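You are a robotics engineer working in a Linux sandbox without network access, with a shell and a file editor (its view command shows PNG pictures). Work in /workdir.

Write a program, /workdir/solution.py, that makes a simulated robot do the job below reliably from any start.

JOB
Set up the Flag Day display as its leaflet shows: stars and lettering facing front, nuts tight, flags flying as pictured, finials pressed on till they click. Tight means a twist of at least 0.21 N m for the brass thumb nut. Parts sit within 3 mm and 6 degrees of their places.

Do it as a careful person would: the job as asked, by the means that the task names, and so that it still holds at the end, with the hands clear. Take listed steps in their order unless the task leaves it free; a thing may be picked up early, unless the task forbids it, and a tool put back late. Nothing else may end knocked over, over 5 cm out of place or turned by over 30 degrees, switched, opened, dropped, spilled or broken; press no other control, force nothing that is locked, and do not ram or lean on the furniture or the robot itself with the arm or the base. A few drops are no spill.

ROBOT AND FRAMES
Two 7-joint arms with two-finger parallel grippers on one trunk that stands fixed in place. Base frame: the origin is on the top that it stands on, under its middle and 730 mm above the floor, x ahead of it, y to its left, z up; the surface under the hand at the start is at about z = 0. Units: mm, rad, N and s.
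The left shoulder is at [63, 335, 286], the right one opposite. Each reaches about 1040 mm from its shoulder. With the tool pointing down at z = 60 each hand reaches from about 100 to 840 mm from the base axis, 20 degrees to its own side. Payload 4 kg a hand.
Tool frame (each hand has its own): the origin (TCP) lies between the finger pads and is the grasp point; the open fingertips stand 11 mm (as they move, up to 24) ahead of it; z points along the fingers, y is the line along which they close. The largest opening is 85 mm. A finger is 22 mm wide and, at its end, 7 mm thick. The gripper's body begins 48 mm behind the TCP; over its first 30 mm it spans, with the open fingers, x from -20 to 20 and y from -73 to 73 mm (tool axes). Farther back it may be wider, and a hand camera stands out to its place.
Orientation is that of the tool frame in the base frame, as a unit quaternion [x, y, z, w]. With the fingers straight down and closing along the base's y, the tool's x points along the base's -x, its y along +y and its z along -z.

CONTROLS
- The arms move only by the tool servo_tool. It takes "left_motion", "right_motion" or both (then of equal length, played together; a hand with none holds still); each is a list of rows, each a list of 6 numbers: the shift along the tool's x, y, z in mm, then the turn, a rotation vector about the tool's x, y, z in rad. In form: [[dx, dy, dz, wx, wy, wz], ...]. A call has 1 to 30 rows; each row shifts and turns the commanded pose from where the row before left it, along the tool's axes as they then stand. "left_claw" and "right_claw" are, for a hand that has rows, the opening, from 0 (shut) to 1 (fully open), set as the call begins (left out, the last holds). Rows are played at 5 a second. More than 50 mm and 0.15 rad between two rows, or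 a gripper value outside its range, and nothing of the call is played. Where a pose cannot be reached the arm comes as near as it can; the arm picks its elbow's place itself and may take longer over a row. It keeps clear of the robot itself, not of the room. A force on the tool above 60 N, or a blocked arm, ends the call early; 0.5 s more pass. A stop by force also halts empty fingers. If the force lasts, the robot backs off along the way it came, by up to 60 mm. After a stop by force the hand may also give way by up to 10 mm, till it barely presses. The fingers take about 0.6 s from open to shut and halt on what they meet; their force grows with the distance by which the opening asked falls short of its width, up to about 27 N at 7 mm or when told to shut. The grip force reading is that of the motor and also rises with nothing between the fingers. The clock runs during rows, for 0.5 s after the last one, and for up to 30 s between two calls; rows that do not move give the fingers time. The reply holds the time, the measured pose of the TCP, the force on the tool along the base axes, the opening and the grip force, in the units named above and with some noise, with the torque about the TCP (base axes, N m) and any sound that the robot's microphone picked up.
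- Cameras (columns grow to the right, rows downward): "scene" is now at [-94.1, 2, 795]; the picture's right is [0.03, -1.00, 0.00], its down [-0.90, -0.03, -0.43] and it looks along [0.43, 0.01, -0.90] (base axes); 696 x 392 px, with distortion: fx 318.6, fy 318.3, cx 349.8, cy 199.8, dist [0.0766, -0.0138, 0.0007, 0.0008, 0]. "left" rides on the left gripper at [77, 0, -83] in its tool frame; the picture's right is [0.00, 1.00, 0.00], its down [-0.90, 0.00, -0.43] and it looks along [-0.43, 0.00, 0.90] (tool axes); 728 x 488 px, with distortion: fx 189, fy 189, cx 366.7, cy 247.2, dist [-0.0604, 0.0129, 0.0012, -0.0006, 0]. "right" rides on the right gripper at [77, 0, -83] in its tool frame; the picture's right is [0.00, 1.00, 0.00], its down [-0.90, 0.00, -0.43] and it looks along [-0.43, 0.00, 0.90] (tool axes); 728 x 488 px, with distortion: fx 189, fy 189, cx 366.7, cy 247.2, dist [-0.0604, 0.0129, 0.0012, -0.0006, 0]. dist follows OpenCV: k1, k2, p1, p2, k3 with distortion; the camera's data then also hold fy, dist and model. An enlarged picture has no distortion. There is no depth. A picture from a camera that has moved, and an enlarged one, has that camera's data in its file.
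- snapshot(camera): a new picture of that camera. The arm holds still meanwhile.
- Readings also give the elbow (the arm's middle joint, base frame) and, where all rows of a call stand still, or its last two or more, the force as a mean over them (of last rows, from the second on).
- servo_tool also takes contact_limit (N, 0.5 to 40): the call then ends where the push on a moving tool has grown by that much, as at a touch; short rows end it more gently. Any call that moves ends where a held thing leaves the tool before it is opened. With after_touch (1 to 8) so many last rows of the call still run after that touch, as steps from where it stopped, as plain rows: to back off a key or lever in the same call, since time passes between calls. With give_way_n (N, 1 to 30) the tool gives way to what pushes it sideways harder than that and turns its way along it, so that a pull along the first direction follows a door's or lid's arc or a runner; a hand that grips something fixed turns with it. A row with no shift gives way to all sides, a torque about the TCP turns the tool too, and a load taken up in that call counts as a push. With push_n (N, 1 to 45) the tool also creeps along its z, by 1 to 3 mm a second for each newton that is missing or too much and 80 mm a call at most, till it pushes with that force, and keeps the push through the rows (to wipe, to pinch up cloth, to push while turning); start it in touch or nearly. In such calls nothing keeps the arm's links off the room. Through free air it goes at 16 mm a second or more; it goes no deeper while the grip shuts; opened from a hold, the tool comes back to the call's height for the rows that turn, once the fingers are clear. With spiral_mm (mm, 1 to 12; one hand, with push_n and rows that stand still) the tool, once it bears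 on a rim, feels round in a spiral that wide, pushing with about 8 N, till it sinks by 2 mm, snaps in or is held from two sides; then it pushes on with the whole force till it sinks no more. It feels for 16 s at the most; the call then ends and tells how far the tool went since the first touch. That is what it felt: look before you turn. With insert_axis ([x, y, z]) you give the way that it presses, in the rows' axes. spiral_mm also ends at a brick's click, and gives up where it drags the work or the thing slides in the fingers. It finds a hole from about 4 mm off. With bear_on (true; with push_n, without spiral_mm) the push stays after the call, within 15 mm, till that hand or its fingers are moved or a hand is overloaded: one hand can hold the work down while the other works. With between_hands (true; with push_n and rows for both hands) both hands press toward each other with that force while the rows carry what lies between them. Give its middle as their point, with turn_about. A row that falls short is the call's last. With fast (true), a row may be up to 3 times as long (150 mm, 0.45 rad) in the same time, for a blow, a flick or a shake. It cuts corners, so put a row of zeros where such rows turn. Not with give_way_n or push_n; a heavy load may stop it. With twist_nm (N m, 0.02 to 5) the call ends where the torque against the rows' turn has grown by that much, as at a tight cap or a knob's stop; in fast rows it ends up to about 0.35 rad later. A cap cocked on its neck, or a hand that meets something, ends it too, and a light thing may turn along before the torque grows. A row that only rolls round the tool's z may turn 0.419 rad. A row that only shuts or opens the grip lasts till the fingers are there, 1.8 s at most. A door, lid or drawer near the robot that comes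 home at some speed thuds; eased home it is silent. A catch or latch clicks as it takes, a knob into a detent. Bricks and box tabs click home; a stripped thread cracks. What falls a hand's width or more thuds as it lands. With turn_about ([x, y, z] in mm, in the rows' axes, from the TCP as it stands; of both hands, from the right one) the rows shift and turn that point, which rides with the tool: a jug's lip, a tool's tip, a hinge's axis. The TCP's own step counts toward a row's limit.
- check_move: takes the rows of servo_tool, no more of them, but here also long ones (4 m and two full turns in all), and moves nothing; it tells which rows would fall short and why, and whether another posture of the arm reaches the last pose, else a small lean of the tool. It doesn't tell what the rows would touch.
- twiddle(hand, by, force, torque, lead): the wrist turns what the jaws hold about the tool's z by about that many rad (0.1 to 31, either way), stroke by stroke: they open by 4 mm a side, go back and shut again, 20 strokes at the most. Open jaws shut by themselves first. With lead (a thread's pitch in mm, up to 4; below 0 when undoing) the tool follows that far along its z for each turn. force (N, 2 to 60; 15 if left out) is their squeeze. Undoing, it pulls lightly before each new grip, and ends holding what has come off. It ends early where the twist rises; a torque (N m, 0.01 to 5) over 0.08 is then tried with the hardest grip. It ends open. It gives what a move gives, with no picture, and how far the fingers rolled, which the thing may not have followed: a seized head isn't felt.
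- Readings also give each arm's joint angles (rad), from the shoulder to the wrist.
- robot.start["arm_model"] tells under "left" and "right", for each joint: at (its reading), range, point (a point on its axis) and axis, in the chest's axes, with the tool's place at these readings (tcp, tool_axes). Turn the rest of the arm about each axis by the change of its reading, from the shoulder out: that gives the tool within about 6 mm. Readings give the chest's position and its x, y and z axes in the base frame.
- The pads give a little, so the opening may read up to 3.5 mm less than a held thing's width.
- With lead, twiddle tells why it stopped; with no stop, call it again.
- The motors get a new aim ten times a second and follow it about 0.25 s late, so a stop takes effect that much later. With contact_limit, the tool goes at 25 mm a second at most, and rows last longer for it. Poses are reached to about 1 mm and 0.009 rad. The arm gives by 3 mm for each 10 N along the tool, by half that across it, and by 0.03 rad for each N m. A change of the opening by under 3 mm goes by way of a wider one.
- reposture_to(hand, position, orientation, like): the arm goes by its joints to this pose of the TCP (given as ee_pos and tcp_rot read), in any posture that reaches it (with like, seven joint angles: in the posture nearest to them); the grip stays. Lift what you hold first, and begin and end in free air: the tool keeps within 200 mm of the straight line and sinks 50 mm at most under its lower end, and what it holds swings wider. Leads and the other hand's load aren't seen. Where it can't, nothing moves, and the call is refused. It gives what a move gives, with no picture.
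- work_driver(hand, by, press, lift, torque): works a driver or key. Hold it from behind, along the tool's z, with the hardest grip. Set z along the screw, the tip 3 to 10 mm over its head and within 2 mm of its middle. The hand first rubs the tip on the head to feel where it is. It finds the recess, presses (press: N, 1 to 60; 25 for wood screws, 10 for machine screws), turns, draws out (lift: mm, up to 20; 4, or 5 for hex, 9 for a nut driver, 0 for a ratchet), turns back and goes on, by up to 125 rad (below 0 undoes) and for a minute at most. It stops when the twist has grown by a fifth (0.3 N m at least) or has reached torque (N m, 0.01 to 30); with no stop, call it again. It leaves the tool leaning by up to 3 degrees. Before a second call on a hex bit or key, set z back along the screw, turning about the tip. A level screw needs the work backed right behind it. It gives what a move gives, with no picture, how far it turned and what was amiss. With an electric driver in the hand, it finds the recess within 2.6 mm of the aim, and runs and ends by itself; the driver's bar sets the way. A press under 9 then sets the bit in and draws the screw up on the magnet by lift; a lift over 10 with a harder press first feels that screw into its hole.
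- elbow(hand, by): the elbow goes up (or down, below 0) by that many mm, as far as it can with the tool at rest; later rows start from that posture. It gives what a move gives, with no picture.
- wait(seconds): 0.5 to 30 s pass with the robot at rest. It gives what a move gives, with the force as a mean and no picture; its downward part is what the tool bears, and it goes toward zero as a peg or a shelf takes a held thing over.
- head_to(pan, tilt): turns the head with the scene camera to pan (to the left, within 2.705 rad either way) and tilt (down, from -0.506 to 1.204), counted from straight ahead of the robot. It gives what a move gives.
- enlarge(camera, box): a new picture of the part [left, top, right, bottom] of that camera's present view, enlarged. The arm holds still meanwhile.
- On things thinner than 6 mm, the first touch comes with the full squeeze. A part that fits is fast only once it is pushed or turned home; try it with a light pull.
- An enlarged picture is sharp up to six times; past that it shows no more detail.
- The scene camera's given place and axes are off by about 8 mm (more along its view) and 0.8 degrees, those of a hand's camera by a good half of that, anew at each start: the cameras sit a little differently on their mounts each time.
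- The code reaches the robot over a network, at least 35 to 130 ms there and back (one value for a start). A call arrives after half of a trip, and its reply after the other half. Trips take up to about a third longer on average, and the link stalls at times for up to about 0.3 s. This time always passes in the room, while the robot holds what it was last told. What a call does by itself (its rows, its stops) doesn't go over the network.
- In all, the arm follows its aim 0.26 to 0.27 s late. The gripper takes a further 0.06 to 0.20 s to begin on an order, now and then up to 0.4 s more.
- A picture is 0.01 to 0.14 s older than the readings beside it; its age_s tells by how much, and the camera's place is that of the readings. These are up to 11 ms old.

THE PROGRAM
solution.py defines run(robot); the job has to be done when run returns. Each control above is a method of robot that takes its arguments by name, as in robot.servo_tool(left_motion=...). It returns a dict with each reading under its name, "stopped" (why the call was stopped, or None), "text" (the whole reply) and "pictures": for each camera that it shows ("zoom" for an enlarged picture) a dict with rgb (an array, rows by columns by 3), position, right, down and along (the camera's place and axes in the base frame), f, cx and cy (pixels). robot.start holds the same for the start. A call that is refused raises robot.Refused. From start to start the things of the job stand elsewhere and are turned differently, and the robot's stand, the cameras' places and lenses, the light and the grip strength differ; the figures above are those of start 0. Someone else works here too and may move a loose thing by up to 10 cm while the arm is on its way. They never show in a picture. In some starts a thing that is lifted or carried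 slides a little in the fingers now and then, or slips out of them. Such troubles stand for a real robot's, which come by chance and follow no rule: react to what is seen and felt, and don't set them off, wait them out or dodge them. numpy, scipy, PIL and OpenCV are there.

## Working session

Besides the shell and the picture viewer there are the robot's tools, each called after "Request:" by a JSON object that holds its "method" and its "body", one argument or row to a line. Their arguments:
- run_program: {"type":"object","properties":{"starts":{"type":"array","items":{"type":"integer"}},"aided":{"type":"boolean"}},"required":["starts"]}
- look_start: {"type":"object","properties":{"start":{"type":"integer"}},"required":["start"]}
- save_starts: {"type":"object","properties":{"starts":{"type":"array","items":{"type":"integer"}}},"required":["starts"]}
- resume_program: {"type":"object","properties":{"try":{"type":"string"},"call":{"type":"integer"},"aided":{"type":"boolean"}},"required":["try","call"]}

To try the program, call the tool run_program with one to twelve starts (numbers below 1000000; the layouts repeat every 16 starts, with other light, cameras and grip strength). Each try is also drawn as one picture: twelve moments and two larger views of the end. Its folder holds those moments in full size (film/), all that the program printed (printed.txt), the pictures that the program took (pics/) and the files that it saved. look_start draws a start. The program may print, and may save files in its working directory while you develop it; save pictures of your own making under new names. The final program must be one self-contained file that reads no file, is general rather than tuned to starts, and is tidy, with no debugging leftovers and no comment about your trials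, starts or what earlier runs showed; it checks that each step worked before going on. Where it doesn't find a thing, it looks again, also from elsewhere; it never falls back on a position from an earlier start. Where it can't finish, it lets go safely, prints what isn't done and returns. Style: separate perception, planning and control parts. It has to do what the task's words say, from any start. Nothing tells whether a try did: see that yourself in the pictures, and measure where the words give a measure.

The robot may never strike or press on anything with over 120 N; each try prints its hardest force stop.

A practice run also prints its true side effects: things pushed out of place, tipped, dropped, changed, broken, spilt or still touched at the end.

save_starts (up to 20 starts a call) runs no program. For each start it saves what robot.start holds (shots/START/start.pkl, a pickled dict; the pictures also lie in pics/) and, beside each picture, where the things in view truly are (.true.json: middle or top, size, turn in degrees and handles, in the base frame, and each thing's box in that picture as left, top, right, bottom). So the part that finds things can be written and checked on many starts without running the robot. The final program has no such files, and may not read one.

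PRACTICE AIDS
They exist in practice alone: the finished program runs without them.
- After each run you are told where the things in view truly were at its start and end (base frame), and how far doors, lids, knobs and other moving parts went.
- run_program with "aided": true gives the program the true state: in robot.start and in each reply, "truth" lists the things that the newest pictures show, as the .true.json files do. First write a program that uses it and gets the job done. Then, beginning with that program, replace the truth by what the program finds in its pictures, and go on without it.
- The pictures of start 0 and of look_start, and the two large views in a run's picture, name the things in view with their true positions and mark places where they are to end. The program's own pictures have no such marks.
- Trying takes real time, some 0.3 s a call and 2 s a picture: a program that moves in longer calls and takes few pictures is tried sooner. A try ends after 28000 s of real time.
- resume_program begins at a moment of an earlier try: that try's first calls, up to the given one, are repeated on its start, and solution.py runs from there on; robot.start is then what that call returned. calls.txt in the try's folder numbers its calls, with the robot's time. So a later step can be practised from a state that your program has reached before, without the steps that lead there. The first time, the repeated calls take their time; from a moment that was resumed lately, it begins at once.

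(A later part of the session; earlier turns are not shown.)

```bash
cd /workdir; sed -n 264,495p src/e_job.py
```

```text
class Handling:
    """Takes one part, in the working hand, from where it lies to the seat of its step."""

    def __init__(self, place, step):
        self.place, self.room, self.hand = place, place.room, place.hand
        self.step, self.shape = step, step.shape
        self.like = np.eye(4)       # how the part is to be turned in its seat, among the turns that are alike
        self.correction = np.eye(4)     # takes the seat to where the hand's camera sees it
        self.source = None          # the part as it lay
        self.grip = None            # the grip that was tried on it
        self.taken_at = None        # the tool's pose when it took the part
        self.way_out = Z            # the way the hand came in

    def goal(self):
        return self.correction @ self.step.goal() @ self.like

    def offset(self):
        """Where the held part is, in the frame of its seat."""
        return inverse(self.goal()) @ self.hand.held

    def tool_for(self, offset):
        return self.goal() @ offset @ inverse(self.hand.in_hand)

    # ---- Taking and letting go ----

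    def fetch(self, plan):
        hand, thing, grip = self.hand, plan.thing, plan.grip.tool
        hand.set_fingers(self.step.width + self.step.play)
        self.place.travel(plan.pick.hover, plan.pick.posture)
        self.room.loose.remove(thing)
        view = hand.look(around(thing.pose, self.shape.points, 12), boxes_of([self.room.foot] + self.room.mounted) + self.room.stand_boxes())
        if self.shape in FLAGS.values() and upright(thing.pose):
            view.screens += thing.boxes()[1:]
            fit, needed = fit_staff(self.shape, view, plan.pick.part, -150, 0.008), 0.55
        else:
            fit, needed = fit_on_table(thing.outline or self.shape, [view], plan.pick.part, 8), 0.62
        trace("pick", self.step.name, plan.pick.part, fit, show=(view, self.shape, fit.pose))
        if not fit.holds(needed) or distance(fit.pose, thing.pose) > 8:
            raise Setback(f"the part for the {self.step.name} is not where it was")
        self.room.loose = [other for other in self.room.loose if not thing.overlaps(other)]
        goal, self.way_out = fit.pose @ grip, unit(plan.pick.hover[:3, 3] - (plan.pick.part @ grip)[:3, 3])
        self.grip = plan.grip
        hand.feel_towards(goal, 6.0)
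        if distance(hand.tool, goal) > 4:
            raise Setback(f"the fingers met something on their way to the part for the {self.step.name}")
        hand.squeeze()
        if not hand.holds(self.step.width):
            raise Setback(f"the fingers missed the part for the {self.step.name}")
        self.source, self.taken_at = replace(thing, pose=fit.pose), hand.tool
        hand.load, hand.in_hand = self.shape, frame((inverse(hand.tool) @ goal)[:3, 3] * (1, 0, 1)) @ inverse(grip)
        hand.move_by(self.source.way_out(), 10.0)

    def let_go(self):
        self.hand.set_fingers(max(self.step.width, self.hand.opening) + 5)
        self.hand.load = None
        self.hand.move_by(HOVER * self.way_out)

    def put_back(self):
        """Sets the held part down where it was taken from."""
        back = Handling(self.place, self.step.towards(self.source.pose))
        back.hover()
        if back.step.entry > 1:
            back.enter(np.eye(4), 4.0)
        self.hand.feel_towards(frame(-8 * back.way_out) @ back.tool_for(LEVEL), 4.0, 1.5)
        back.let_go()
        self.room.loose.append(replace(self.source, pose=back.goal()))

    def set_down(self):
        """Lowers the part, as it is held, onto a free spot of the table."""
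        hand, bulk = self.hand, self.hand.bulk()
        lowest = (carry(hand.tool, bulk[:, :3])[:, 2] - bulk[:, 3]).min()
        tools = np.array([shift(*(spot - hand.held[:3, 3])[:2], 30 - lowest) @ hand.tool for spot in self.room.free_spots()])
        costs, postures = rate(hand.arm, tools[:, None], bulk, self.place.obstacles())
        if not np.isfinite(costs.min()):
            raise DeadEnd(f"there is no room to set the {self.step.name} down")
        self.place.travel(tools[costs.argmin()], postures[costs.argmin()])
        hand.feel_towards(shift(z=-45) @ hand.aim, 3.0, 2.0)
        self.way_out = Z
        self.let_go()

    # ---- Measuring ----

    def sight_held_staff(self):
        """Finds the held flag's staff in a close picture of its lower end; if that is not where it was, in a wide one first."""
        def locate(in_hand, margin, swing):
            screens = boxes_of(self.room.mounted) + [Box.spanning((-12, 12), (-6, 6), (-20, 24)).moved(hand.tool)]
            view = self.place.look(around(hand.tool @ in_hand, np.outer((0, 90), Z), margin), screens)
            fit = locate_held_staff(self.shape, view, view.tool @ in_hand, hand.pads, swing)
            trace("staff", inverse(view.tool @ hand.in_hand) @ fit.pose, fit, show=(view, self.shape, fit.pose))
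            return view, fit

        hand = self.hand
        sights = [locate(hand.in_hand, 26, 35.0)]
        if not sights[0][1].holds(0.73, 0.33):
            wide, rough = locate(hand.in_hand, 75, 110.0)
            if distance(rough.pose, sights[0][1].pose) > 5:
                sights.append(locate(inverse(wide.tool) @ rough.pose, 26, 8.0))
        return max(sights, key=lambda sight: sight[1].support + sight[1].weakest)

    def measure_grip(self, slide=2.0):
        """Measures how the part sits in the fingers; slide is how far it may have slid along its own z.
        Returns how far that is from what was thought."""
        hand, shape, before = self.hand, self.shape, self.hand.in_hand
        if not hand.holds(self.step.width):
            raise Setback(f"the {self.step.name} slipped out of the fingers")
        if shape in FLAGS.values():
            view, fit = self.sight_held_staff()
        else:
            view = self.place.look(around(hand.held, shape.points, 12), boxes_of(self.room.mounted))
            fit = locate_held(shape, view, view.tool @ hand.in_hand, hand.pads, slide)
        trace("in hand", inverse(view.tool @ hand.in_hand) @ fit.pose, fit, show=(view, shape, fit.pose))
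        if fit.holds(0.5):
            hand.in_hand = inverse(view.tool) @ fit.pose
        return np.linalg.norm(carry(hand.in_hand, shape.points) - carry(before, shape.points), axis=1).max()

    def measure_base(self):
        """Measures the part that this one goes on, in the same pose of the hand. Returns whether it is plainly in its place."""
        if not self.step.base:
            return True
        base, seat = self.step.base.thing, self.step.goal()
        screens = self.hand.load_boxes()
        screens += boxes_of(thing for thing in self.room.mounted if thing is not base and (base.shape is FOOT or thing.shape is not PLINTH))
        if base.shape in FLAGS.values():
            view = self.place.look(carry(seat, block((-25, 25), (-25, 25), (-60, 30))), screens + base.boxes()[1:])
            fit, play = fit_staff(base.shape, view, base.pose, SOCKET_DEPTH / 2, 0.003), 11.0
        else:
            view = self.place.look(around(base.pose, base.shape.points, 10), screens)
            fit, play = fit_pose(base.shape, [view], base.pose, base.pose, (1, 1, 0, 0, 0, 0.01), 4), 2.2
        trace("base", (inverse(seat) @ fit.pose @ inverse(base.pose) @ seat)[:3, 3], fit, show=(view, base.shape, fit.pose))
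        near = distance(fit.pose @ inverse(base.pose) @ seat, seat) < play
        self.correction = fit.pose @ inverse(base.pose) if near and fit.holds(0.5) else np.eye(4)
        return near and fit.holds(0.65)

    def hover(self, tried=None):
        """Brings the held part over its seat, and measures both there."""
        doubted = False
        for _ in range(5):
            reach = plan_hover(self.hand.arm, self.step, inverse(self.hand.in_hand), self.place.obstacles(), tried)
            self.like, self.way_out = inverse(self.step.goal()) @ reach.part, self.step.way_out()
            self.place.travel(reach.hover, reach.posture)
            moved = self.measure_grip()
            if self.taken_at is not None and self.shape in FLAGS.values() and moved < 4:
                self.source.pose = self.taken_at @ self.hand.in_hand
            self.taken_at = None
            if moved > 7:
                continue
            if self.measure_base() or doubted:
                return
            self.place.refind_display()
            doubted = True
        raise Setback(f"the {self.step.name} cannot be brought over its seat")

    # ---- Seating ----

    def enter(self, stance, depth, rounds=(2, 8, 14)):
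        """Feels the held part, in that pose relative to its seat, into the seat's mouth and that much deeper.
        rounds tells how many spots are tried from one measuring to the next."""
        hand, mouth = self.hand, self.step.entry
        leeway = 12.0 if self.shape in (PLAQUE, *FLAGS.values()) else 5.0       # how far it may have slid in the fingers unseen

        def tool_at(height):
            return self.tool_for(stance @ shift(*search.aim, height))

        for number, pecks in enumerate(rounds):
            if number:
                hand.move_by(18 * self.way_out)
                self.measure_grip(0.4)
                self.measure_base()
            search = HoleSearch()
            hand.feel_towards(tool_at(mouth + 3), 4.0)
            for peck in range(pecks):
                top = tool_at((inverse(stance) @ self.offset())[2, 3] + 1.5 * (peck > 0))
                rows = rows_between(hand.aim, top, 3.0) + [STILL] + rows_between(top, tool_at(mouth - depth - 2.5), 0.8)
                hand.play(rows[:29] + [STILL], contact_limit=3.0)
                *spot, height = (inverse(stance) @ self.offset())[:3, 3]
                trace("enter", search.aim, inverse(stance) @ self.offset())
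                if not hand.holds(self.step.width):
                    raise Setback(f"the {self.step.name} slipped out of the fingers")
                if height < mouth - depth:
                    hand.in_hand = hand.in_hand @ shift(*-(spot + search.aim) / 2)
                    return
                if height > mouth + leeway:
                    raise Setback(f"something is in the way of the {self.step.name}")
                search.missed_at(np.array(spot))
            if abs(mouth - height) > 0.9 and self.shape not in (PLINTH, ARCH):      # these two rock on their studs
                hand.in_hand = hand.in_hand @ shift(z=mouth - height)
        raise Setback(f"the {self.step.name} does not go in")

    def touch_off(self):
        """Touches the top of the stud beside the nut's bore, which tells how far the nut stands out of the fingers."""
        hand, mouth, beside = self.hand, self.step.entry, frame(4 * self.hand.tool[:3, 1])
        hand.feel_towards(beside @ self.tool_for(shift(z=mouth + 4)), 3.0)
        if not hand.press_towards(beside @ self.tool_for(shift(z=mouth - 6)), 2.5):
            raise Setback(f"the stud for the {self.step.name} is not felt")
        trace("touch off", self.offset())
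        hand.in_hand = hand.in_hand @ shift(z=mouth - self.offset()[2, 3])
        hand.move_by(4 * self.way_out)
        self.measure_grip(0.1)

    def centre_by_feel(self):
        """Lifts a part that has caught on the studs' shoulders, and feels for the middle of its play on them."""
        hand, middle = self.hand, self.offset()[:3, 3] + 2 * Z

        def stop_towards(way):
            hand.feel_towards(self.tool_for(frame(middle + 3.5 * way)), 3.0, 0.5)
            return self.offset()[:3, 3]

        hand.glide(self.tool_for(frame(middle)))
        for axis in (X, Y):
            middle += ((stop_towards(axis) + stop_towards(-axis)) / 2 - middle) @ axis * axis
        hand.in_hand = hand.in_hand @ shift(*-middle[:2])
        hand.glide(self.tool_for(shift(z=middle[2])))

    def stir(self, phase):
        """Moves a part that has caught to and fro, in ever other directions, while it bears lightly on what holds it up."""
        height, offsets = self.offset()[2, 3], []
        for beat in range(1, 29):
            size, course = min(1, (28 - beat) / 3), 0.13 * beat + phase
            sway = 1.2 * size * np.sin(beat * np.pi / 4) * np.array([np.cos(course), np.sin(course)])
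            rocking = size * (0.01 * np.sin(0.33 * beat + phase) * Y + 0.02 * np.sin(0.55 * beat) * Z)
            offsets.append(shift(*sway, height - min(0.4 * beat, 1.0 + 0.04 * beat)) @ turn(rocking))
        self.hand.play(rows_through([self.hand.aim] + [self.tool_for(offset) for offset in offsets]))

    def slide_home(self):
        hand, on_studs = self.hand, self.shape in (PLINTH, ARCH)
        for attempt in range(10):
            if attempt % 2 and on_studs:
                self.centre_by_feel()
            elif attempt:
                self.stir(1.9 * attempt)
```

```bash
cd /workdir; cat src/a_models.py
```

```text
"""Sets up the Flag Day display in the order of its leaflet.

Parts of this file: geometry, models of the kit, perception, planning, control, the job.
Lengths are in mm and angles in rad; a pose is a 4 x 4 matrix, in the base frame unless said otherwise.
"""
from contextlib import suppress
from dataclasses import dataclass, field, replace
from functools import cached_property
from itertools import product

import cv2
import numpy as np
from scipy.optimize import linear_sum_assignment
from scipy.spatial.transform import Rotation

# ======================================================================================
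# Geometry
# ======================================================================================

X, Y, Z = np.eye(3)
DEG = np.pi / 180
LEVEL = np.eye(4)


def frame(position=(0, 0, 0), rotation=np.eye(3)):
    pose = np.eye(4)
    pose[:3, :3], pose[:3, 3] = rotation, position
    return pose


def shift(x=0.0, y=0.0, z=0.0):
    return frame((x, y, z))


def turn(vector):
    return frame(rotation=cv2.Rodrigues(np.asarray(vector, float))[0])


def nudge(twist):
    """The pose for three shifts and a rotation vector."""
    return shift(*twist[:3]) @ turn(twist[3:6])


def inverse(pose):
    return frame(-pose[:3, :3].T @ pose[:3, 3], pose[:3, :3].T)


def carry(pose, points):
    return np.asarray(points, float) @ pose[:3, :3].T + pose[:3, 3]


def carry_each(poses, points):
    """The points as each of the poses carries them: an array of poses by points by 3."""
    return points @ poses[:, :3, :3].transpose(0, 2, 1) + poses[:, None, :3, 3]


def rotation_vector(pose):
    return Rotation.from_matrix(pose[:3, :3]).as_rotvec()


def angle_between(a, b):
    return np.linalg.norm(rotation_vector(inverse(a) @ b))


def distance(a, b):
    return np.linalg.norm(a[:3, 3] - b[:3, 3])


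def blend(a, b, share):
    """The pose at that share of the straight way from a to b."""
    rotation = (a @ turn(share * rotation_vector(inverse(a) @ b)))[:3, :3]
    return frame(a[:3, 3] + share * (b[:3, 3] - a[:3, 3]), rotation)


def from_axes(position, axes):
    left, _, right = np.linalg.svd(np.transpose(axes))
    return frame(position, left @ right)


def on_table(x, y, yaw=0.0):
    return shift(x, y) @ turn(yaw * Z)


def heading(pose):
    return np.arctan2(pose[1, 0], pose[0, 0])


def upright(pose):
    return pose[2, 2] > 0.65


def unit(vector):
    return vector / (np.linalg.norm(vector, axis=-1, keepdims=True) + 1e-12)


@dataclass(eq=False)
class Box:
    pose: np.ndarray
    half: np.ndarray

    @staticmethod
    def spanning(xs, ys, zs):
        ends = np.array([xs, ys, zs], float)
        return Box(frame(ends.mean(axis=1)), np.abs(ends[:, 1] - ends[:, 0]) / 2)

    @staticmethod
    def along(start, end, radius):
        """The box around a link."""
        axis = unit(end - start)
        side = unit(np.cross(axis, (0.01, 1.0, 0.0)))
        pose = from_axes((start + end) / 2, (side, np.cross(axis, side), axis))
        return Box(pose, radius + Z * np.linalg.norm(end - start) / 2)

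    def moved(self, pose):
        return type(self)(pose @ self.pose, self.half)

    def corners(self):
        return carry(self.pose, np.array(list(product((-1, 1), repeat=3))) * self.half)

    def gaps(self, points):
        """How far the points lie outside the box; below zero inside it."""
        return signed_length(np.abs(carry(inverse(self.pose), points)) - self.half)

    def crossing(self, eye, points):
        """At which shares of the way from the eye to each point the ray enters and leaves the box."""
        back = inverse(self.pose)
        start = carry(back, eye)
        ray = carry(back, points) - start + 1e-9
        a, b = (-self.half - start) / ray, (self.half - start) / ray
        return np.minimum(a, b).max(axis=1), np.minimum(np.maximum(a, b).min(axis=1), 0.995)

    def hides(self, eye, points):
        enter, leave = self.crossing(eye, points)
        return (0 < enter) & (enter < leave)


class Drum(Box):
    """The cylinder about y that fits into the box."""

    def gaps(self, points):
        local = carry(inverse(self.pose), points)
        beyond = np.stack([np.hypot(local[..., 0], local[..., 2]), np.abs(local[..., 1])], axis=-1) - self.half[:2]
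        return signed_length(beyond)

    def hides(self, eye, points):
        shares = np.linspace(*self.crossing(eye, points), 12, axis=1)
        inside = self.gaps(eye + shares[..., None] * (points - eye)[:, None]) < 0
        return super().hides(eye, points) & inside.any(axis=1)


def signed_length(beyond):
    return np.linalg.norm(np.maximum(beyond, 0), axis=-1) + np.minimum(beyond.max(axis=-1), 0)


def ring(radius, z=0.0, count=36):
    angle = np.linspace(0, 2 * np.pi, count, endpoint=False)
    return np.c_[radius * np.cos(angle), radius * np.sin(angle), np.full(count, z)]


def oblong(dx, dy):
    return np.array([(-dx, -dy, 0), (dx, -dy, 0), (dx, dy, 0), (-dx, dy, 0)], float)


def lathe(*profile, count=36):
    """The points of a convex body of revolution, from (z, radius) pairs."""
    return np.vstack([ring(radius, z, count) for z, radius in profile])


def block(xs, ys, zs):
    return Box.spanning(xs, ys, zs).corners()


def balls(radius, xs, ys, zs):
    return np.array([(*centre, radius) for centre in product(xs, ys, zs)], float)


# ======================================================================================
# Models of the kit, the room and the hand
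# A part's origin is the middle of its underside; x runs to the display's right, y to its back.
# ======================================================================================

FOOT_TOP, PLINTH_HEIGHT, EAR_HEIGHT, DOME_RADIUS = 17.8, 12.0, 14.0, 64.0
STUD_X, STUD_Y, STUD_TOP, STUD_HOLE = 98.0, 12.0, 54.0, 3.65
SLOT_Y, SLOT_HALF, SLOT_DEPTH = -40.0, (50.6, 3.3), 12.0
PLAQUE_HALF, PLAQUE_HEIGHT, HOLDER_FLOOR, HOLDER_TOP = 50.0, 42.0, 5.0, 16.0
NUT_HEIGHT, THREAD_LENGTH, THREAD_PITCH, TIGHT = 14.0, 7.3, 1.0, 0.21
FINIAL_HEIGHT, FINIAL_SOCKET = 34.0, 10.0
STAFF_RADIUS, SOCKET_RADIUS, SOCKET_DEPTH, RACK_FLOOR, RACK_TOP = 4.0, 4.2, 30.0, 10.0, 36.0
STAFF_LENGTH = {"white": 180.0, "blue": 165.0, "red": 150.0}
BANNER_LENGTH, BANNER_HEIGHT, BANNER_DROP = 74.0, 48.0, 16.0
SAG = 2 * DEG       # a flag leans this much towards its banner, in the rack and in its socket
RACK_PITCH, RACK_ORDER = 56.0, ("white", "blue", "blue", "red", "red")
LEAFLET_HALF, LEAFLET_SLANT, LEAFLET_LEAN = 210.0, 297.0, 25 * DEG
LEAFLET_TO_WALL = 205.0     # at the least, since its prop stands between them

# The arch's sockets in the leaflet's order: staff colour, lean to the right, y. Banners fly to the side they lean to.
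SOCKETS = [("white", 0.0, 15.0), ("blue", 22 * DEG, 0.0), ("blue", -22 * DEG, 0.0),
           ("red", 44 * DEG, -15.0), ("red", -44 * DEG, -15.0)]


def socket_mouth(lean, y):
    """A socket's mouth in the arch's frame, with z out of the socket and x the way its banner flies."""
    return shift(y=y) @ turn(lean * Y) @ shift(z=DOME_RADIUS) @ turn((np.pi if lean < 0 else 0.0) * Z)


def sagged(pose, pivot):
    """A flag's pose once it has leant over about that height of its staff."""
    return pose @ shift(z=pivot) @ turn(SAG * Y) @ shift(z=-pivot)


def finial_seat(colour):
    """Where a finial sits, in the frame of the flag of that colour."""
    return shift(z=STAFF_LENGTH[colour] - FINIAL_SOCKET)


def rack_slot(number):
    """Where a flag stands in the rack, whose origin is under the first flag and whose x is the way the banners fly."""
    return sagged(shift(0, -number * RACK_PITCH, RACK_FLOOR), 100)


@dataclass(eq=False)
class Shape:
    """What a kind of thing looks like and how much room it takes, in its own frame."""
    name: str
    colour: str
    pieces: list                                    # convex point sets that make up its outline
    boxes: list                                     # its bulk as an obstacle
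    balls: np.ndarray = None                        # its bulk when carried
    holes: list = field(default_factory=list)       # rims of dark holes, anticlockwise seen from outside
    creases: list = field(default_factory=list)     # rims of faces that show within the outline, likewise
    falls: list = field(default_factory=list)       # how else it can lie on the table; the nearest to standing first
    period: float = 2 * np.pi                       # the turn about z after which its outline repeats

    @cached_property
    def points(self):
        return np.vstack(self.pieces)

    @cached_property
    def middle(self):
        return (self.points.min(axis=0) + self.points.max(axis=0)) / 2

    @cached_property
    def reach(self):
        return np.linalg.norm(self.points - self.middle, axis=1).max()

    @property
    def height(self):
        return self.points[:, 2].max()


def foot_shape():
    slot, top = oblong(*SLOT_HALF) + (0, SLOT_Y, FOOT_TOP), oblong(125, 55) + (0, 0, FOOT_TOP)
    studs = [Box.spanning((x - 3, x + 3), (STUD_Y - 3, STUD_Y + 3), (FOOT_TOP, STUD_TOP)) for x in (-STUD_X, STUD_X)]
    body = Box.spanning((-125, 125), (-55, 55), (0, FOOT_TOP))
    return Shape("foot", "iron", [body.corners()], [body] + studs, holes=[slot], creases=[top], period=np.pi)


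def stud_holes(z):
    return [ring(STUD_HOLE, z) + (x, 0, 0) for x in (-STUD_X, STUD_X)]


def plinth_shape():
    body = Box.spanning((-116, 116), (-29, 29), (0, PLINTH_HEIGHT))
    return Shape("plinth", "red", [body.corners()], [body], balls(7, np.linspace(-110, 110, 15), (-23, 0, 23), [7]),
                 stud_holes(PLINTH_HEIGHT), period=np.pi)


def arch_shape():
    angle = np.linspace(0, np.pi, 41)
    dome = np.array([(DOME_RADIUS * np.cos(a), y, DOME_RADIUS * np.sin(a)) for a in angle for y in (-27, 27)])
    ears = Box.spanning((-112, 112), (-18, 18), (0, EAR_HEIGHT))
    drum = Drum(np.eye(4), np.array([DOME_RADIUS, 27, DOME_RADIUS]))
    sockets = [carry(socket_mouth(lean, y), ring(SOCKET_RADIUS, -1.8)) for _, lean, y in SOCKETS]
    bulk = np.vstack([balls(8, np.linspace(-105, 105, 15), (-11, 11), [8]), balls(14, (-48, -16, 16, 48), (-14, 14), [15]),
                      balls(24, (-20, 20), [0], [38])])
    return Shape("arch", "blue", [dome, ears.corners()], [ears, drum], bulk, stud_holes(EAR_HEIGHT) + sockets,
                 period=np.pi)


def nut_shape():
    wheel = carry(turn(15 * DEG * Z), lathe((3.3, 14), (NUT_HEIGHT - 0.3, 14), (NUT_HEIGHT, 13.7), count=12))
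    falls = [shift(z=13.7) @ turn(90 * DEG * Y), shift(z=NUT_HEIGHT) @ turn(np.pi * Y)]
    return Shape("nut", "gold", [wheel, lathe((0, 8), (3.3, 8), count=24)], [Box.spanning((-12, 12), (-12, 12), (0, NUT_HEIGHT))],
                 balls(7, (-6, 6), (-6, 6), [7]), falls=falls, period=30 * DEG)


def plaque_shape(hidden=0.0):
    """The plaque, or what shows of it above that height. Its corners are a little rounded."""
    body = Box.spanning((-PLAQUE_HALF, PLAQUE_HALF), (-3, 3), (hidden, PLAQUE_HEIGHT))
    outline = np.vstack([block((-PLAQUE_HALF + x, PLAQUE_HALF - x), (-3, 3), (hidden + z, PLAQUE_HEIGHT)) for x, z in ((0, 1), (1, 0))])
    on_end = [shift(z=PLAQUE_HALF) @ turn(sense * 90 * DEG * Y) for sense in (1, -1)]
    flat = [shift(z=3) @ turn(sense * 90 * DEG * X) for sense in (1, -1)]
    return Shape("plaque", "white", [outline], [body], balls(4, np.linspace(-46, 46, 9), [0], (4, 21, 38)),
                 creases=[oblong(PLAQUE_HALF, 3) + PLAQUE_HEIGHT * Z], falls=on_end + flat, period=np.pi)


def flag_shape(colour):
    top, r = STAFF_LENGTH[colour], STAFF_RADIUS
    staff = lathe((0, 2.45), (0.4, 3.2), (1.5, r), (top - 1.5, r), (top - 0.4, 3.2), (top, 2.45))
    low, high = top - BANNER_DROP - BANNER_HEIGHT, top - BANNER_DROP
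    boxes = [Box.spanning((-r, r), (-r, r), (0, top)), Box.spanning((r, r + BANNER_LENGTH), (-1, 1), (low, high))]
    bulk = np.vstack([balls(r, [0], [0], np.linspace(r, top - r, 16)),
                      balls(4, np.linspace(12, BANNER_LENGTH, 6), [0], np.linspace(low + 4, high - 4, 4))])
    return Shape(colour + " flag", colour, [staff], boxes, bulk, creases=[ring(2.45, top)])


def finial_shape():
    pieces = [lathe((0, 7.5), (13.5, 7.5), (15, 5.5)),
              lathe((16, 5.5), (18, 7.3), (20, 8.0), (23, 7.4), (27, 5.4), (31, 3.1), (FINIAL_HEIGHT, 1.0))]
    return Shape("finial", "gold", pieces, [Box.spanning((-7, 7), (-7, 7), (0, FINIAL_HEIGHT))],
                 balls(7, [0], [0], (7, 17, 27)), falls=[shift(z=7.5) @ turn(88.6 * DEG * Y)], period=0.0)


def leaflet_shape():
    sheet = Box.spanning((-LEAFLET_HALF, LEAFLET_HALF), (0, 3), (0, LEAFLET_SLANT)).moved(turn(-LEAFLET_LEAN * X))
    prop = Box.spanning((-LEAFLET_HALF, LEAFLET_HALF), (70, 190), (0, 150))
    return Shape("leaflet", "white", [sheet.corners()], [sheet, prop])


FOOT, PLINTH, ARCH, NUT, FINIAL, LEAFLET = (make() for make in (foot_shape, plinth_shape, arch_shape, nut_shape,
                                                                finial_shape, leaflet_shape))
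PLAQUE, PLAQUE_IN_HOLDER = plaque_shape(), plaque_shape(HOLDER_TOP - HOLDER_FLOOR)
FLAGS = {colour: flag_shape(colour) for colour in STAFF_LENGTH}

KIT = {PLINTH: 1, ARCH: 1, NUT: 2, PLAQUE: 1, FINIAL: 5} | {shape: RACK_ORDER.count(colour) for colour, shape in FLAGS.items()}


def standing(shape):
    """What shows of a part as the kit is laid out, and its pose over the table."""
    return (PLAQUE_IN_HOLDER, shift(z=HOLDER_FLOOR)) if shape is PLAQUE else (shape, LEVEL)


def ways_to_lie(shape):
    return [standing(shape)] + [(shape, rest) for rest in shape.falls]


RACK = Box.spanning((-27, 21), (-4 * RACK_PITCH - 33, 33), (0, RACK_TOP))
HOLDER = Box.spanning((-62, 62), (-18, 18), (0, HOLDER_TOP + 3))

TOOL_DOWN = turn(np.pi * Y)
FULL_OPENING, WRIST_BACK, CAMERA_AT = 85.0, 309.0, (77.0, 0.0, -83.0)
TRUNK = [Box.spanning((-50, 50), (-50, 50), (0, 45)), Box.spanning((-110, 92), (-27, 27), (60, 112)),
         Box.spanning((-18, 18), (-18, 18), (0, 720)).moved(shift(-8, 0, 110) @ turn(-16 * DEG * Y)),
         Box.spanning((-220, -50), (-70, 70), (740, 900))]


def fingertip(opening):
    """How far the fingertips stand ahead of the TCP."""
    return np.interp(opening, (0, 15, 29, 45, 59, 72, 85), (24.3, 24.4, 23.7, 21.8, 19.0, 15.5, 11.0))


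def hand_balls(opening):
    """The bulk of the gripper with its cameras, in the tool frame."""
    tip, y = fingertip(opening), opening / 2

    def pair(radius, xs, side, zs):
        return balls(radius, xs, (-side, side), zs)

    return np.vstack([pair(3.5, (-7.5, 0, 7.5), y + 3.5, [tip - 3.5]), pair(6, (-5, 5), y + 6, (tip - 11, tip - 21, tip - 31)),
                      pair(9, (-4, 4), y + 19, [tip - 48]), pair(9, (-9, 9), y + 4, [tip - 50]),
                      pair(13, [0], 31 + 0.65 * y, [tip - 65]), pair(14, [0], 45 + y / 3, [-68]), pair(21, [0], 14, [-69]),
                      pair(17, [-42], 10, (-93, -114)), pair(25, [81], 8, [-101]), pair(27, [55], 26, [-160]),
                      balls(41, [0], [0], (-108, -140))])


def hand_boxes(opening):
    """What the hand hides from its own camera, in the tool frame."""
    tip, y = fingertip(opening), opening / 2
    boxes = [Box.spanning((-21, 21), (-45, 45), (-85, -48))]
    for side in (-1, 1):
        boxes.append(Box.spanning((-12, 12), (side * (y + 0.3), side * (y + 13)), (tip - 40, tip + 0.7)))
        boxes.append(Box.spanning((-19, 19), (side * (y + 0.3), side * (y + 40)), (-80, tip - 33)))
    return boxes
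```

```bash
cd /workdir; sed -n 1,340p src/b_perception.py
```

```text
# ======================================================================================
# Perception
# ======================================================================================

def ramp(value, off, on):
    return np.clip((value - off) / (on - off), 0, 1)


# Colour classes, from the logarithms of red/green, blue/green and brightness relative to the table's wood.
COLOURS = {
    "gold": lambda r, b, light: ramp(b + np.minimum(r, 0) - np.clip(light, 0, 0.2), -0.33, -0.55) * ramp(np.abs(r - 0.15), 0.55, 0.35),
    "red": lambda r, b, light: ramp(r, 0.35, 0.65),
    "blue": lambda r, b, light: ramp(b, 0.4, 0.6) * ramp(r, 0.2, 0.05) * ramp(light, 0.1, -0.2),
    "iron": lambda r, b, light: ramp(b, 0.05, 0.18) * ramp(b, 0.6, 0.45) * ramp(np.abs(r + 0.15), 0.35, 0.2)
    * ramp(light, -0.2, -0.45),
    "white": lambda r, b, light: ramp(b - r, 0.06, 0.2) * ramp(b, 0.5, 0.38) * ramp(light, -0.7, -0.45)
    * ramp(r, -0.45, -0.3),
}


class View:
    """A picture as a pinhole camera sees it, with that camera's pose."""

    def __init__(self, picture, pose):
        self.rgb, self.pose = np.ascontiguousarray(picture["rgb"]), pose
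        self.f, self.centre = picture["f"], np.array([picture["cx"], picture["cy"]])
        if "dist" in picture:
            lens = np.array([[self.f, 0, picture["cx"]], [0, picture["fy"], picture["cy"]], [0, 0, 1]])
            flat = np.array([[self.f, 0, picture["cx"]], [0, self.f, picture["cy"]], [0, 0, 1]])
            self.rgb = cv2.undistort(self.rgb, lens, np.asarray(picture["dist"], float), None, flat)
        self.size = np.array(self.rgb.shape[1::-1])
        self.smooth = cv2.GaussianBlur(self.rgb.astype(np.float32), (0, 0), 0.8)
        self.wood = None        # the table's colour in this camera
        self.tool = None        # the tool's pose, for a hand camera
        self.screens = []       # boxes that hide what lies behind them
        self._classes = {}

    @property
    def eye(self):
        return self.pose[:3, 3]

    def pinhole(self, local):
        return local[..., :2] / np.maximum(local[..., 2:], 1.0) * self.f + self.centre

    def project(self, points):
        return self.pinhole(carry(inverse(self.pose), points))

    def depth(self, points):
        return carry(inverse(self.pose), points)[..., 2]

    def ground(self, pixel, z):
        """The point at height z that the pixel shows."""
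        ray = self.pose[:3, :3] @ np.append((np.asarray(pixel) - self.centre) / self.f, 1.0)
        return self.eye + ray * (z - self.eye[2]) / min(ray[2], -1e-3)

    def within(self, pixels, border=3):
        return ((pixels >= border) & (pixels < self.size - 1 - border)).all(axis=-1)

    def shows(self, points):
        shown = self.within(self.project(points)) & (self.depth(points) > 10)
        for box in self.screens:
            shown &= ~box.hides(self.eye, points)
        return shown

    def tints(self):
        logs = np.log((self.smooth + 3) / (self.wood + 3)).astype(np.float32)
        return logs[..., 0] - logs[..., 1], logs[..., 2] - logs[..., 1], logs[..., 1]

    def likeness(self, colour):
        if colour not in self._classes:
            self._classes[colour] = COLOURS[colour](*self.tints()).astype(np.float32)
        return self._classes[colour]

    def evidence(self, colour):
        """+1 where a pixel has the colour, -1 where it has not, 0 where the view is blocked."""
        signed = 2 * self.likeness(colour) - 1
        for box in self.screens:
            if self.depth(box.corners()).min() > 5:
                paint(signed, [self.project(box.corners())], 0.0)
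        return signed


def sample(image, pixels):
    pixels = np.asarray(pixels, np.float32)
    grid = pixels.reshape(-1, pixels.shape[-2], 2)
    values = cv2.remap(image, grid, None, cv2.INTER_LINEAR, borderMode=cv2.BORDER_CONSTANT)
    return values.reshape(pixels.shape[:-1] + image.shape[2:])


def paint(image, pixel_sets, value):
    for pixels in pixel_sets:
        hull = cv2.convexHull(np.clip(pixels * 8, -3e5, 3e5).round().astype(np.int32))
        cv2.fillConvexPoly(image, hull, value, shift=3)
    return image


def wood_colour(view):
    """The table's colour: the median of the wood-like pixels in front of the robot."""
    points = np.array(list(product(range(120, 560, 8), range(-350, 350, 8), [0])), float)
    colours = sample(view.smooth, view.project(points[view.shows(points)])) + 1
    red, blue = np.log(colours[:, 0] / colours[:, 1]), np.log(colours[:, 2] / colours[:, 1])
    warmth = np.where((colours[:, 1] > 45) & (red < 0.6), red - blue, 0.0)
    typical = np.percentile(warmth, 75)
    return np.median(colours[np.abs(warmth - typical) < 0.08], axis=0)


# ---- Fitting a shape's edges to pictures ----

def walk(corners, pixels, spacing):
    """Points and directions along a closed polygon, about that many pixels apart."""
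    lengths = np.minimum(np.linalg.norm(np.roll(pixels, -1, axis=0) - pixels, axis=1), 1500.0)
    ends = np.cumsum(lengths)
    marks = np.linspace(0, ends[-1], max(20, int(ends[-1] / spacing)), endpoint=False) + 0.01 * ends[-1]
    marks %= ends[-1] + 1e-9
    side = np.minimum(np.searchsorted(ends, marks), len(ends) - 1)
    steps = (np.roll(corners, -1, axis=0) - corners)[side]
    share = 1 - (ends[side] - marks) / (lengths[side] + 1e-9)
    return corners[side] + steps * np.clip(share, 0, 1)[:, None], unit(steps)


OUTLINE, HOLE, CREASE = range(3)
STRONG = 12     # a step in colour that counts as an edge whatever the colours are


def visible_edges(shape, local, view):
    """Points on the shape's edges in its own frame, their outward directions in the picture, and their kinds.
    local is the shape's pose in the camera's frame."""
    def pixels_of(points):
        return view.pinhole(carry(local, points))

    def dots(loop, kind):
        points, along = walk(loop, pixels_of(loop), 5.0)
        tangent = unit(pixels_of(points + 0.05 * along) - pixels_of(points))
        winding = np.sign(cv2.contourArea(pixels_of(loop).astype(np.float32), oriented=True))
        normals = winding * np.c_[tangent[:, 1], -tangent[:, 0]]
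        keep = (kind == HOLE) | ((sample(cover, pixels_of(points) + 2.5 * normals) < 60) == (kind == OUTLINE))
        return points[keep], normals[keep], np.full(keep.sum(), kind)

    def facing(rim):
        return unit(np.cross(rim[1] - rim[0], rim[2] - rim[1])) @ unit(inverse(local)[:3, 3] - rim[0])

    loops = [piece[cv2.convexHull(pixels_of(piece).astype(np.float32), returnPoints=False).ravel()] for piece in shape.pieces]
    cover = paint(np.zeros(view.size[::-1], np.uint8), [pixels_of(loop) for loop in loops], 255)
    found = [dots(loop, OUTLINE) for loop in loops] + [dots(rim, HOLE) for rim in shape.holes if facing(rim) > 0.6]
    found += [dots(rim, CREASE) for rim in shape.creases if facing(rim) > 0.2]
    points, normals, kinds = (np.concatenate(column) for column in zip(*found))
    shown = view.shows(carry(view.pose @ local, points))
    return points[shown], normals[shown], kinds[shown]


def find_edges(view, colour, pixels, normals, kinds, reach, fringe):
    """For each pixel, how far along its normal the picture's edge lies, and whether there is one.
    Colours are judged fringe pixels to either side of the edge, since shiny things mirror their background near it."""
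    offsets, kinds = np.arange(-reach - 3, reach + 3.01, 0.5), kinds[:, None]
    line = pixels[:, None] + offsets[None, :, None] * normals[:, None]
    across = np.c_[-normals[:, 1], normals[:, 0]][:, None]
    profile = sum(sample(view.smooth, line + k * across) for k in (-1.2, 0, 1.2)) / 3
    inside, outside = (sample(view.likeness(colour), line[:, 6:-6] + k * normals[:, None]) for k in (-fringe, fringe))
    change = profile[:, 4:] - profile[:, :-4]
    slope = np.where(kinds == HOLE, np.maximum(change.sum(axis=2), 0) / np.sqrt(3), np.linalg.norm(change, axis=2))
    middle = slope[:, 4:-4]
    peak = (middle >= slope[:, 3:-5]) & (middle >= slope[:, 5:-3]) & (middle > 4)
    fitting = np.choose(kinds, [(0.1 + inside) * (1.15 - outside), 1 / (1 + profile[:, :-12].mean(axis=2) / 15), 0.5 + inside])
    score = peak * np.sqrt(middle) * fitting * np.exp(-0.5 * (offsets[6:-6] / (0.8 * reach)) ** 2)
    rows, best = np.arange(len(pixels)), score.argmax(axis=1)
    before, at, after = (slope[rows, best + 4 + k] for k in (-2, 0, 2))
    fine = np.clip(0.5 * (before - after) / np.minimum(before - 2 * at + after, -1e-6), -0.5, 0.5)
    sure = (kinds != OUTLINE) | (inside > 0.2) | (middle > STRONG)
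    return offsets[6:-6][best] + fine, (sure & (score > 0))[rows, best]


def swung(pose, axes, turns):
    """The pose, turned in several ways about the x and y of the axes."""
    moves = np.tile(np.eye(4), (len(turns), 1, 1))
    moves[:, :3, :3] = Rotation.from_rotvec(np.c_[turns, np.zeros(len(turns))]).as_matrix()
    return axes @ moves @ inverse(axes) @ pose


def edge_scores(shape, view, guess, poses):
    """For each of these poses near the guess, how well the shape's edges lie on those of the picture, from 0 to 1."""
    points, normals, _ = visible_edges(shape, inverse(view.pose) @ guess, view)
    if len(points) < 8:
        return np.zeros(len(poses))
    pixels = view.project(carry_each(poses, points))
    across = normals * max(1.0, 0.25 * view.f / np.median(view.depth(carry(guess, points))))
    along = across[:, ::-1] * (-1, 1)
    steps, slants = (np.linalg.norm(sample(view.smooth, pixels + way) - sample(view.smooth, pixels - way), axis=2) for way in (across, along))
    strength = np.maximum(steps - slants, 0) * view.within(pixels, 6)
    weights = 1 / (3 + (normals @ normals.T > 0.85).sum(axis=1))      # a long straight edge tells no more than a short one
    return strength / (strength + 8) @ weights / weights.sum()


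def disc(radius, pitch):
    spots = np.array(list(product(np.arange(-radius, radius + 1e-6, pitch), repeat=2)))
    return spots[np.linalg.norm(spots, axis=1) <= radius]


@dataclass(eq=False)
class Fit:
    values: np.ndarray          # the fitted parameters
    spread: np.ndarray          # their standard errors
    count: int = 0              # the number of points on the visible outline that the pictures confirm
    total: int = 0              # the number of all its points
    weakest: float = 0.0        # the confirmed share of its least confirmed side
    pose: np.ndarray = None

    @property
    def support(self):
        return self.count / max(self.total, 1)

    @property
    def score(self):
        return 2 * self.count - self.total

    def holds(self, support=0.6, weakest=0.0):
        return self.support >= support and self.weakest >= weakest and self.count >= 15


def weakest_side(normals, confirmed):
    """The least share of confirmed points among the four sides of an outline."""
    angles = np.arctan2(normals[:, 1], normals[:, 0])
    sides = np.round((angles - np.angle(np.exp(4j * angles).sum()) / 4) / (np.pi / 2)).astype(int) % 4
    return min((confirmed[sides == side].mean() for side in range(4) if np.sum(sides == side) >= 3), default=0.0)


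@dataclass(eq=False)
class Edges:
    """A shape's visible edge points and where one picture shows them."""
    view: View
    points: np.ndarray
    normals: np.ndarray
    kinds: np.ndarray
    seen_at: np.ndarray
    found: np.ndarray
    tolerance: np.ndarray

    def misses(self, local):
        return ((self.view.pinhole(carry(local, self.points)) - self.seen_at) * self.normals).sum(axis=1)


def match_edges(shape, local, view, reach):
    points, normals, kinds = visible_edges(shape, local, view)
    if not len(points):
        return None
    placed = carry(local, points)
    pixels, per_mm = view.pinhole(placed), view.f / np.median(placed[:, 2])
    span = int(np.clip(max(reach, 0.7) * per_mm, 3, 70))
    offset, found = find_edges(view, shape.colour, pixels, normals, kinds, span, max(3.0, 0.9 * per_mm))
    return Edges(view, points, normals, kinds, pixels + offset[:, None] * normals, found, np.full(len(points), span / 6))


def align(shape, views, local_pose, sigma, reach):
    """Finds the parameters for which the shape's edges meet those of the pictures.
    local_pose(values, view) is the shape's pose in the camera's frame; sigma is each parameter's prior spread, and
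    reach is how many mm the edges may be off at first."""
    def gather(name):
        return np.concatenate([getattr(edges, name) for edges in matches])

    def misses(trial):
        return np.concatenate([edges.misses(local_pose(trial, edges.view)) for edges in matches])

    sigma = np.asarray(sigma, float)
    free, values = np.flatnonzero(sigma), np.zeros(len(sigma))
    for share in (1.0, 1.0, 0.5, 0.25, 0.0, 0.0, 0.0):
        matches = [edges for view in views if (edges := match_edges(shape, local_pose(values, view), view, share * reach))]
        if not matches or gather("found").sum() < 8:
            return Fit(values, sigma)
        found, tolerance, on_outline = gather("found"), gather("tolerance"), gather("kinds") == OUTLINE
        errors = misses(values)
        slopes = [(misses(values + 1e-4 * sigma * np.eye(len(sigma))[k]) - errors) / 1e-4 for k in free]
        slopes, swell = np.transpose(slopes + [0.5 * on_outline]), 0.0      # blur makes a whole outline swell or shrink
        for loosen in (4, 2, 1, 1, 1):
            weights = found / (1 + (errors / (loosen * tolerance)) ** 2) / (2 * tolerance) ** 2
            normal = slopes.T @ (slopes * weights[:, None]) + np.eye(len(free) + 1)
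            step = -np.linalg.solve(normal, slopes.T @ (weights * errors) + np.append(values[free] / sigma[free], swell))
            values[free] += step[:-1] * sigma[free]
            errors, swell = errors + slopes @ step, swell + step[-1]
    spread = sigma.copy()
    spread[free] *= np.sqrt(np.diag(np.linalg.inv(normal)))[:-1]
    confirmed = (found & (np.abs(errors) < 3 * tolerance))[on_outline]
    return Fit(values, spread, int(confirmed.sum()), len(confirmed), weakest_side(gather("normals")[on_outline], confirmed))


def fit_pose(shape, views, guess, axes, sigma, reach):
    """Refines a pose by shifts along and turns about the given axes."""
    rest = inverse(axes) @ guess
    fit = align(shape, views, lambda values, view: inverse(view.pose) @ axes @ nudge(values) @ rest, sigma, reach)
    fit.pose = axes @ nudge(fit.values) @ rest
    return fit


def fit_on_table(shape, views, guess, reach):
    spin = 0.3 if shape.period or guess[2, 2] < 0.9 else 0.0
    return fit_pose(shape, views, guess, frame(guess[:3, 3]), (30, 30, 0, 0, 0, spin), reach)


def grip_axes(view, part, pads):
    """Axes at the middle of the pads: y along the closing line, z along the part's (or its x, if it is held by its top and bottom)."""
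    closing = view.tool[:3, 1]
    along = part[:3, 2] if abs(closing @ part[:3, 2]) < 0.7 else part[:3, 0]
    return from_axes(pads, (np.cross(closing, along), closing, along))


def fit_held(shape, view, guess, pads, slide, pivot, reach=6):
    """A part between the fingers, which may have slid along its own z and pivoted about the pads by about that much."""
    sigma = (2, 0.7, slide, 0.01, pivot, 0.2 if shape is NUT else 0.005)
    return fit_pose(shape, [view], guess, grip_axes(view, guess, pads), sigma, reach)


def colour_breaks(view, poses):
    """For a staff in each of these poses, the greatest step in colour along the middle of its lower end (if that shows)."""
    near_rim = STAFF_RADIUS * unit(carry(inverse(poses[0]), view.eye) * (1, 1, 0)) + 1.5 * Z
    ends = carry_each(poses, near_rim[None])
    rays = unit(ends - view.eye)
    line = ends + np.arange(1.0, 16, 0.5)[:, None] * unit(np.cross(rays, np.cross(poses[:, None, :3, 2], rays)))
    shown = view.shows(line.reshape(-1, 3)).reshape(len(poses), -1)
    steps = np.linalg.norm(np.diff(sample(view.smooth, view.project(line)), axis=1), axis=2)
    return np.where(shown[:, 5], (steps[:, :-4] * np.logical_and.accumulate(shown, axis=1)[:, 5:]).max(axis=1), np.inf)


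def locate_held_staff(shape, view, guess, pads, swing=35.0):
    """A staff between the fingers, by its lower end, which may have swung that far and must not be mistaken for the rim
    of a hole behind it."""
    axes, length = frame(pads, view.tool[:3, :3]), np.linalg.norm(guess[:3, 3] - pads)
    asides, swings = np.arange(-2.4, 2.5, 0.4), np.arange(-swing, swing, 0.35)
    poses = swung(guess, axes, np.array(list(product(asides, swings))) / length).reshape(len(asides), -1, 4, 4)
    tolls = 0.3 * ramp(colour_breaks(view, poses[len(asides) // 2]), 5, 20) + 0.1 * np.tanh(np.abs(swings) / 12)
    scores = edge_scores(shape, view, guess, poses.reshape(-1, 4, 4)) - np.tile(tolls, len(asides))
    start = poses.reshape(-1, 4, 4)[scores.argmax()] if view.shows(guess[None, :3, 3])[0] else guess
    return fit_held(shape, view, start, pads, 0.1, 0.01, 0)


def locate_held_plaque(view, guess, pads):
    """The plaque between the fingers. It is seen edge-on, so only its two ends tell how it has slid and pivoted."""
    axes = grip_axes(view, guess, pads)
    centred = fit_pose(PLAQUE, [view], guess, axes, (0, 0.7, 0, 0.01, 0, 0.005), 2).pose
    moves = np.array(list(product(np.arange(-14, 14, 0.4), np.arange(-0.3, 0.3, 0.008))))
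    poses = swung(centred, axes, np.outer(moves[:, 1], (0, 1)))
```

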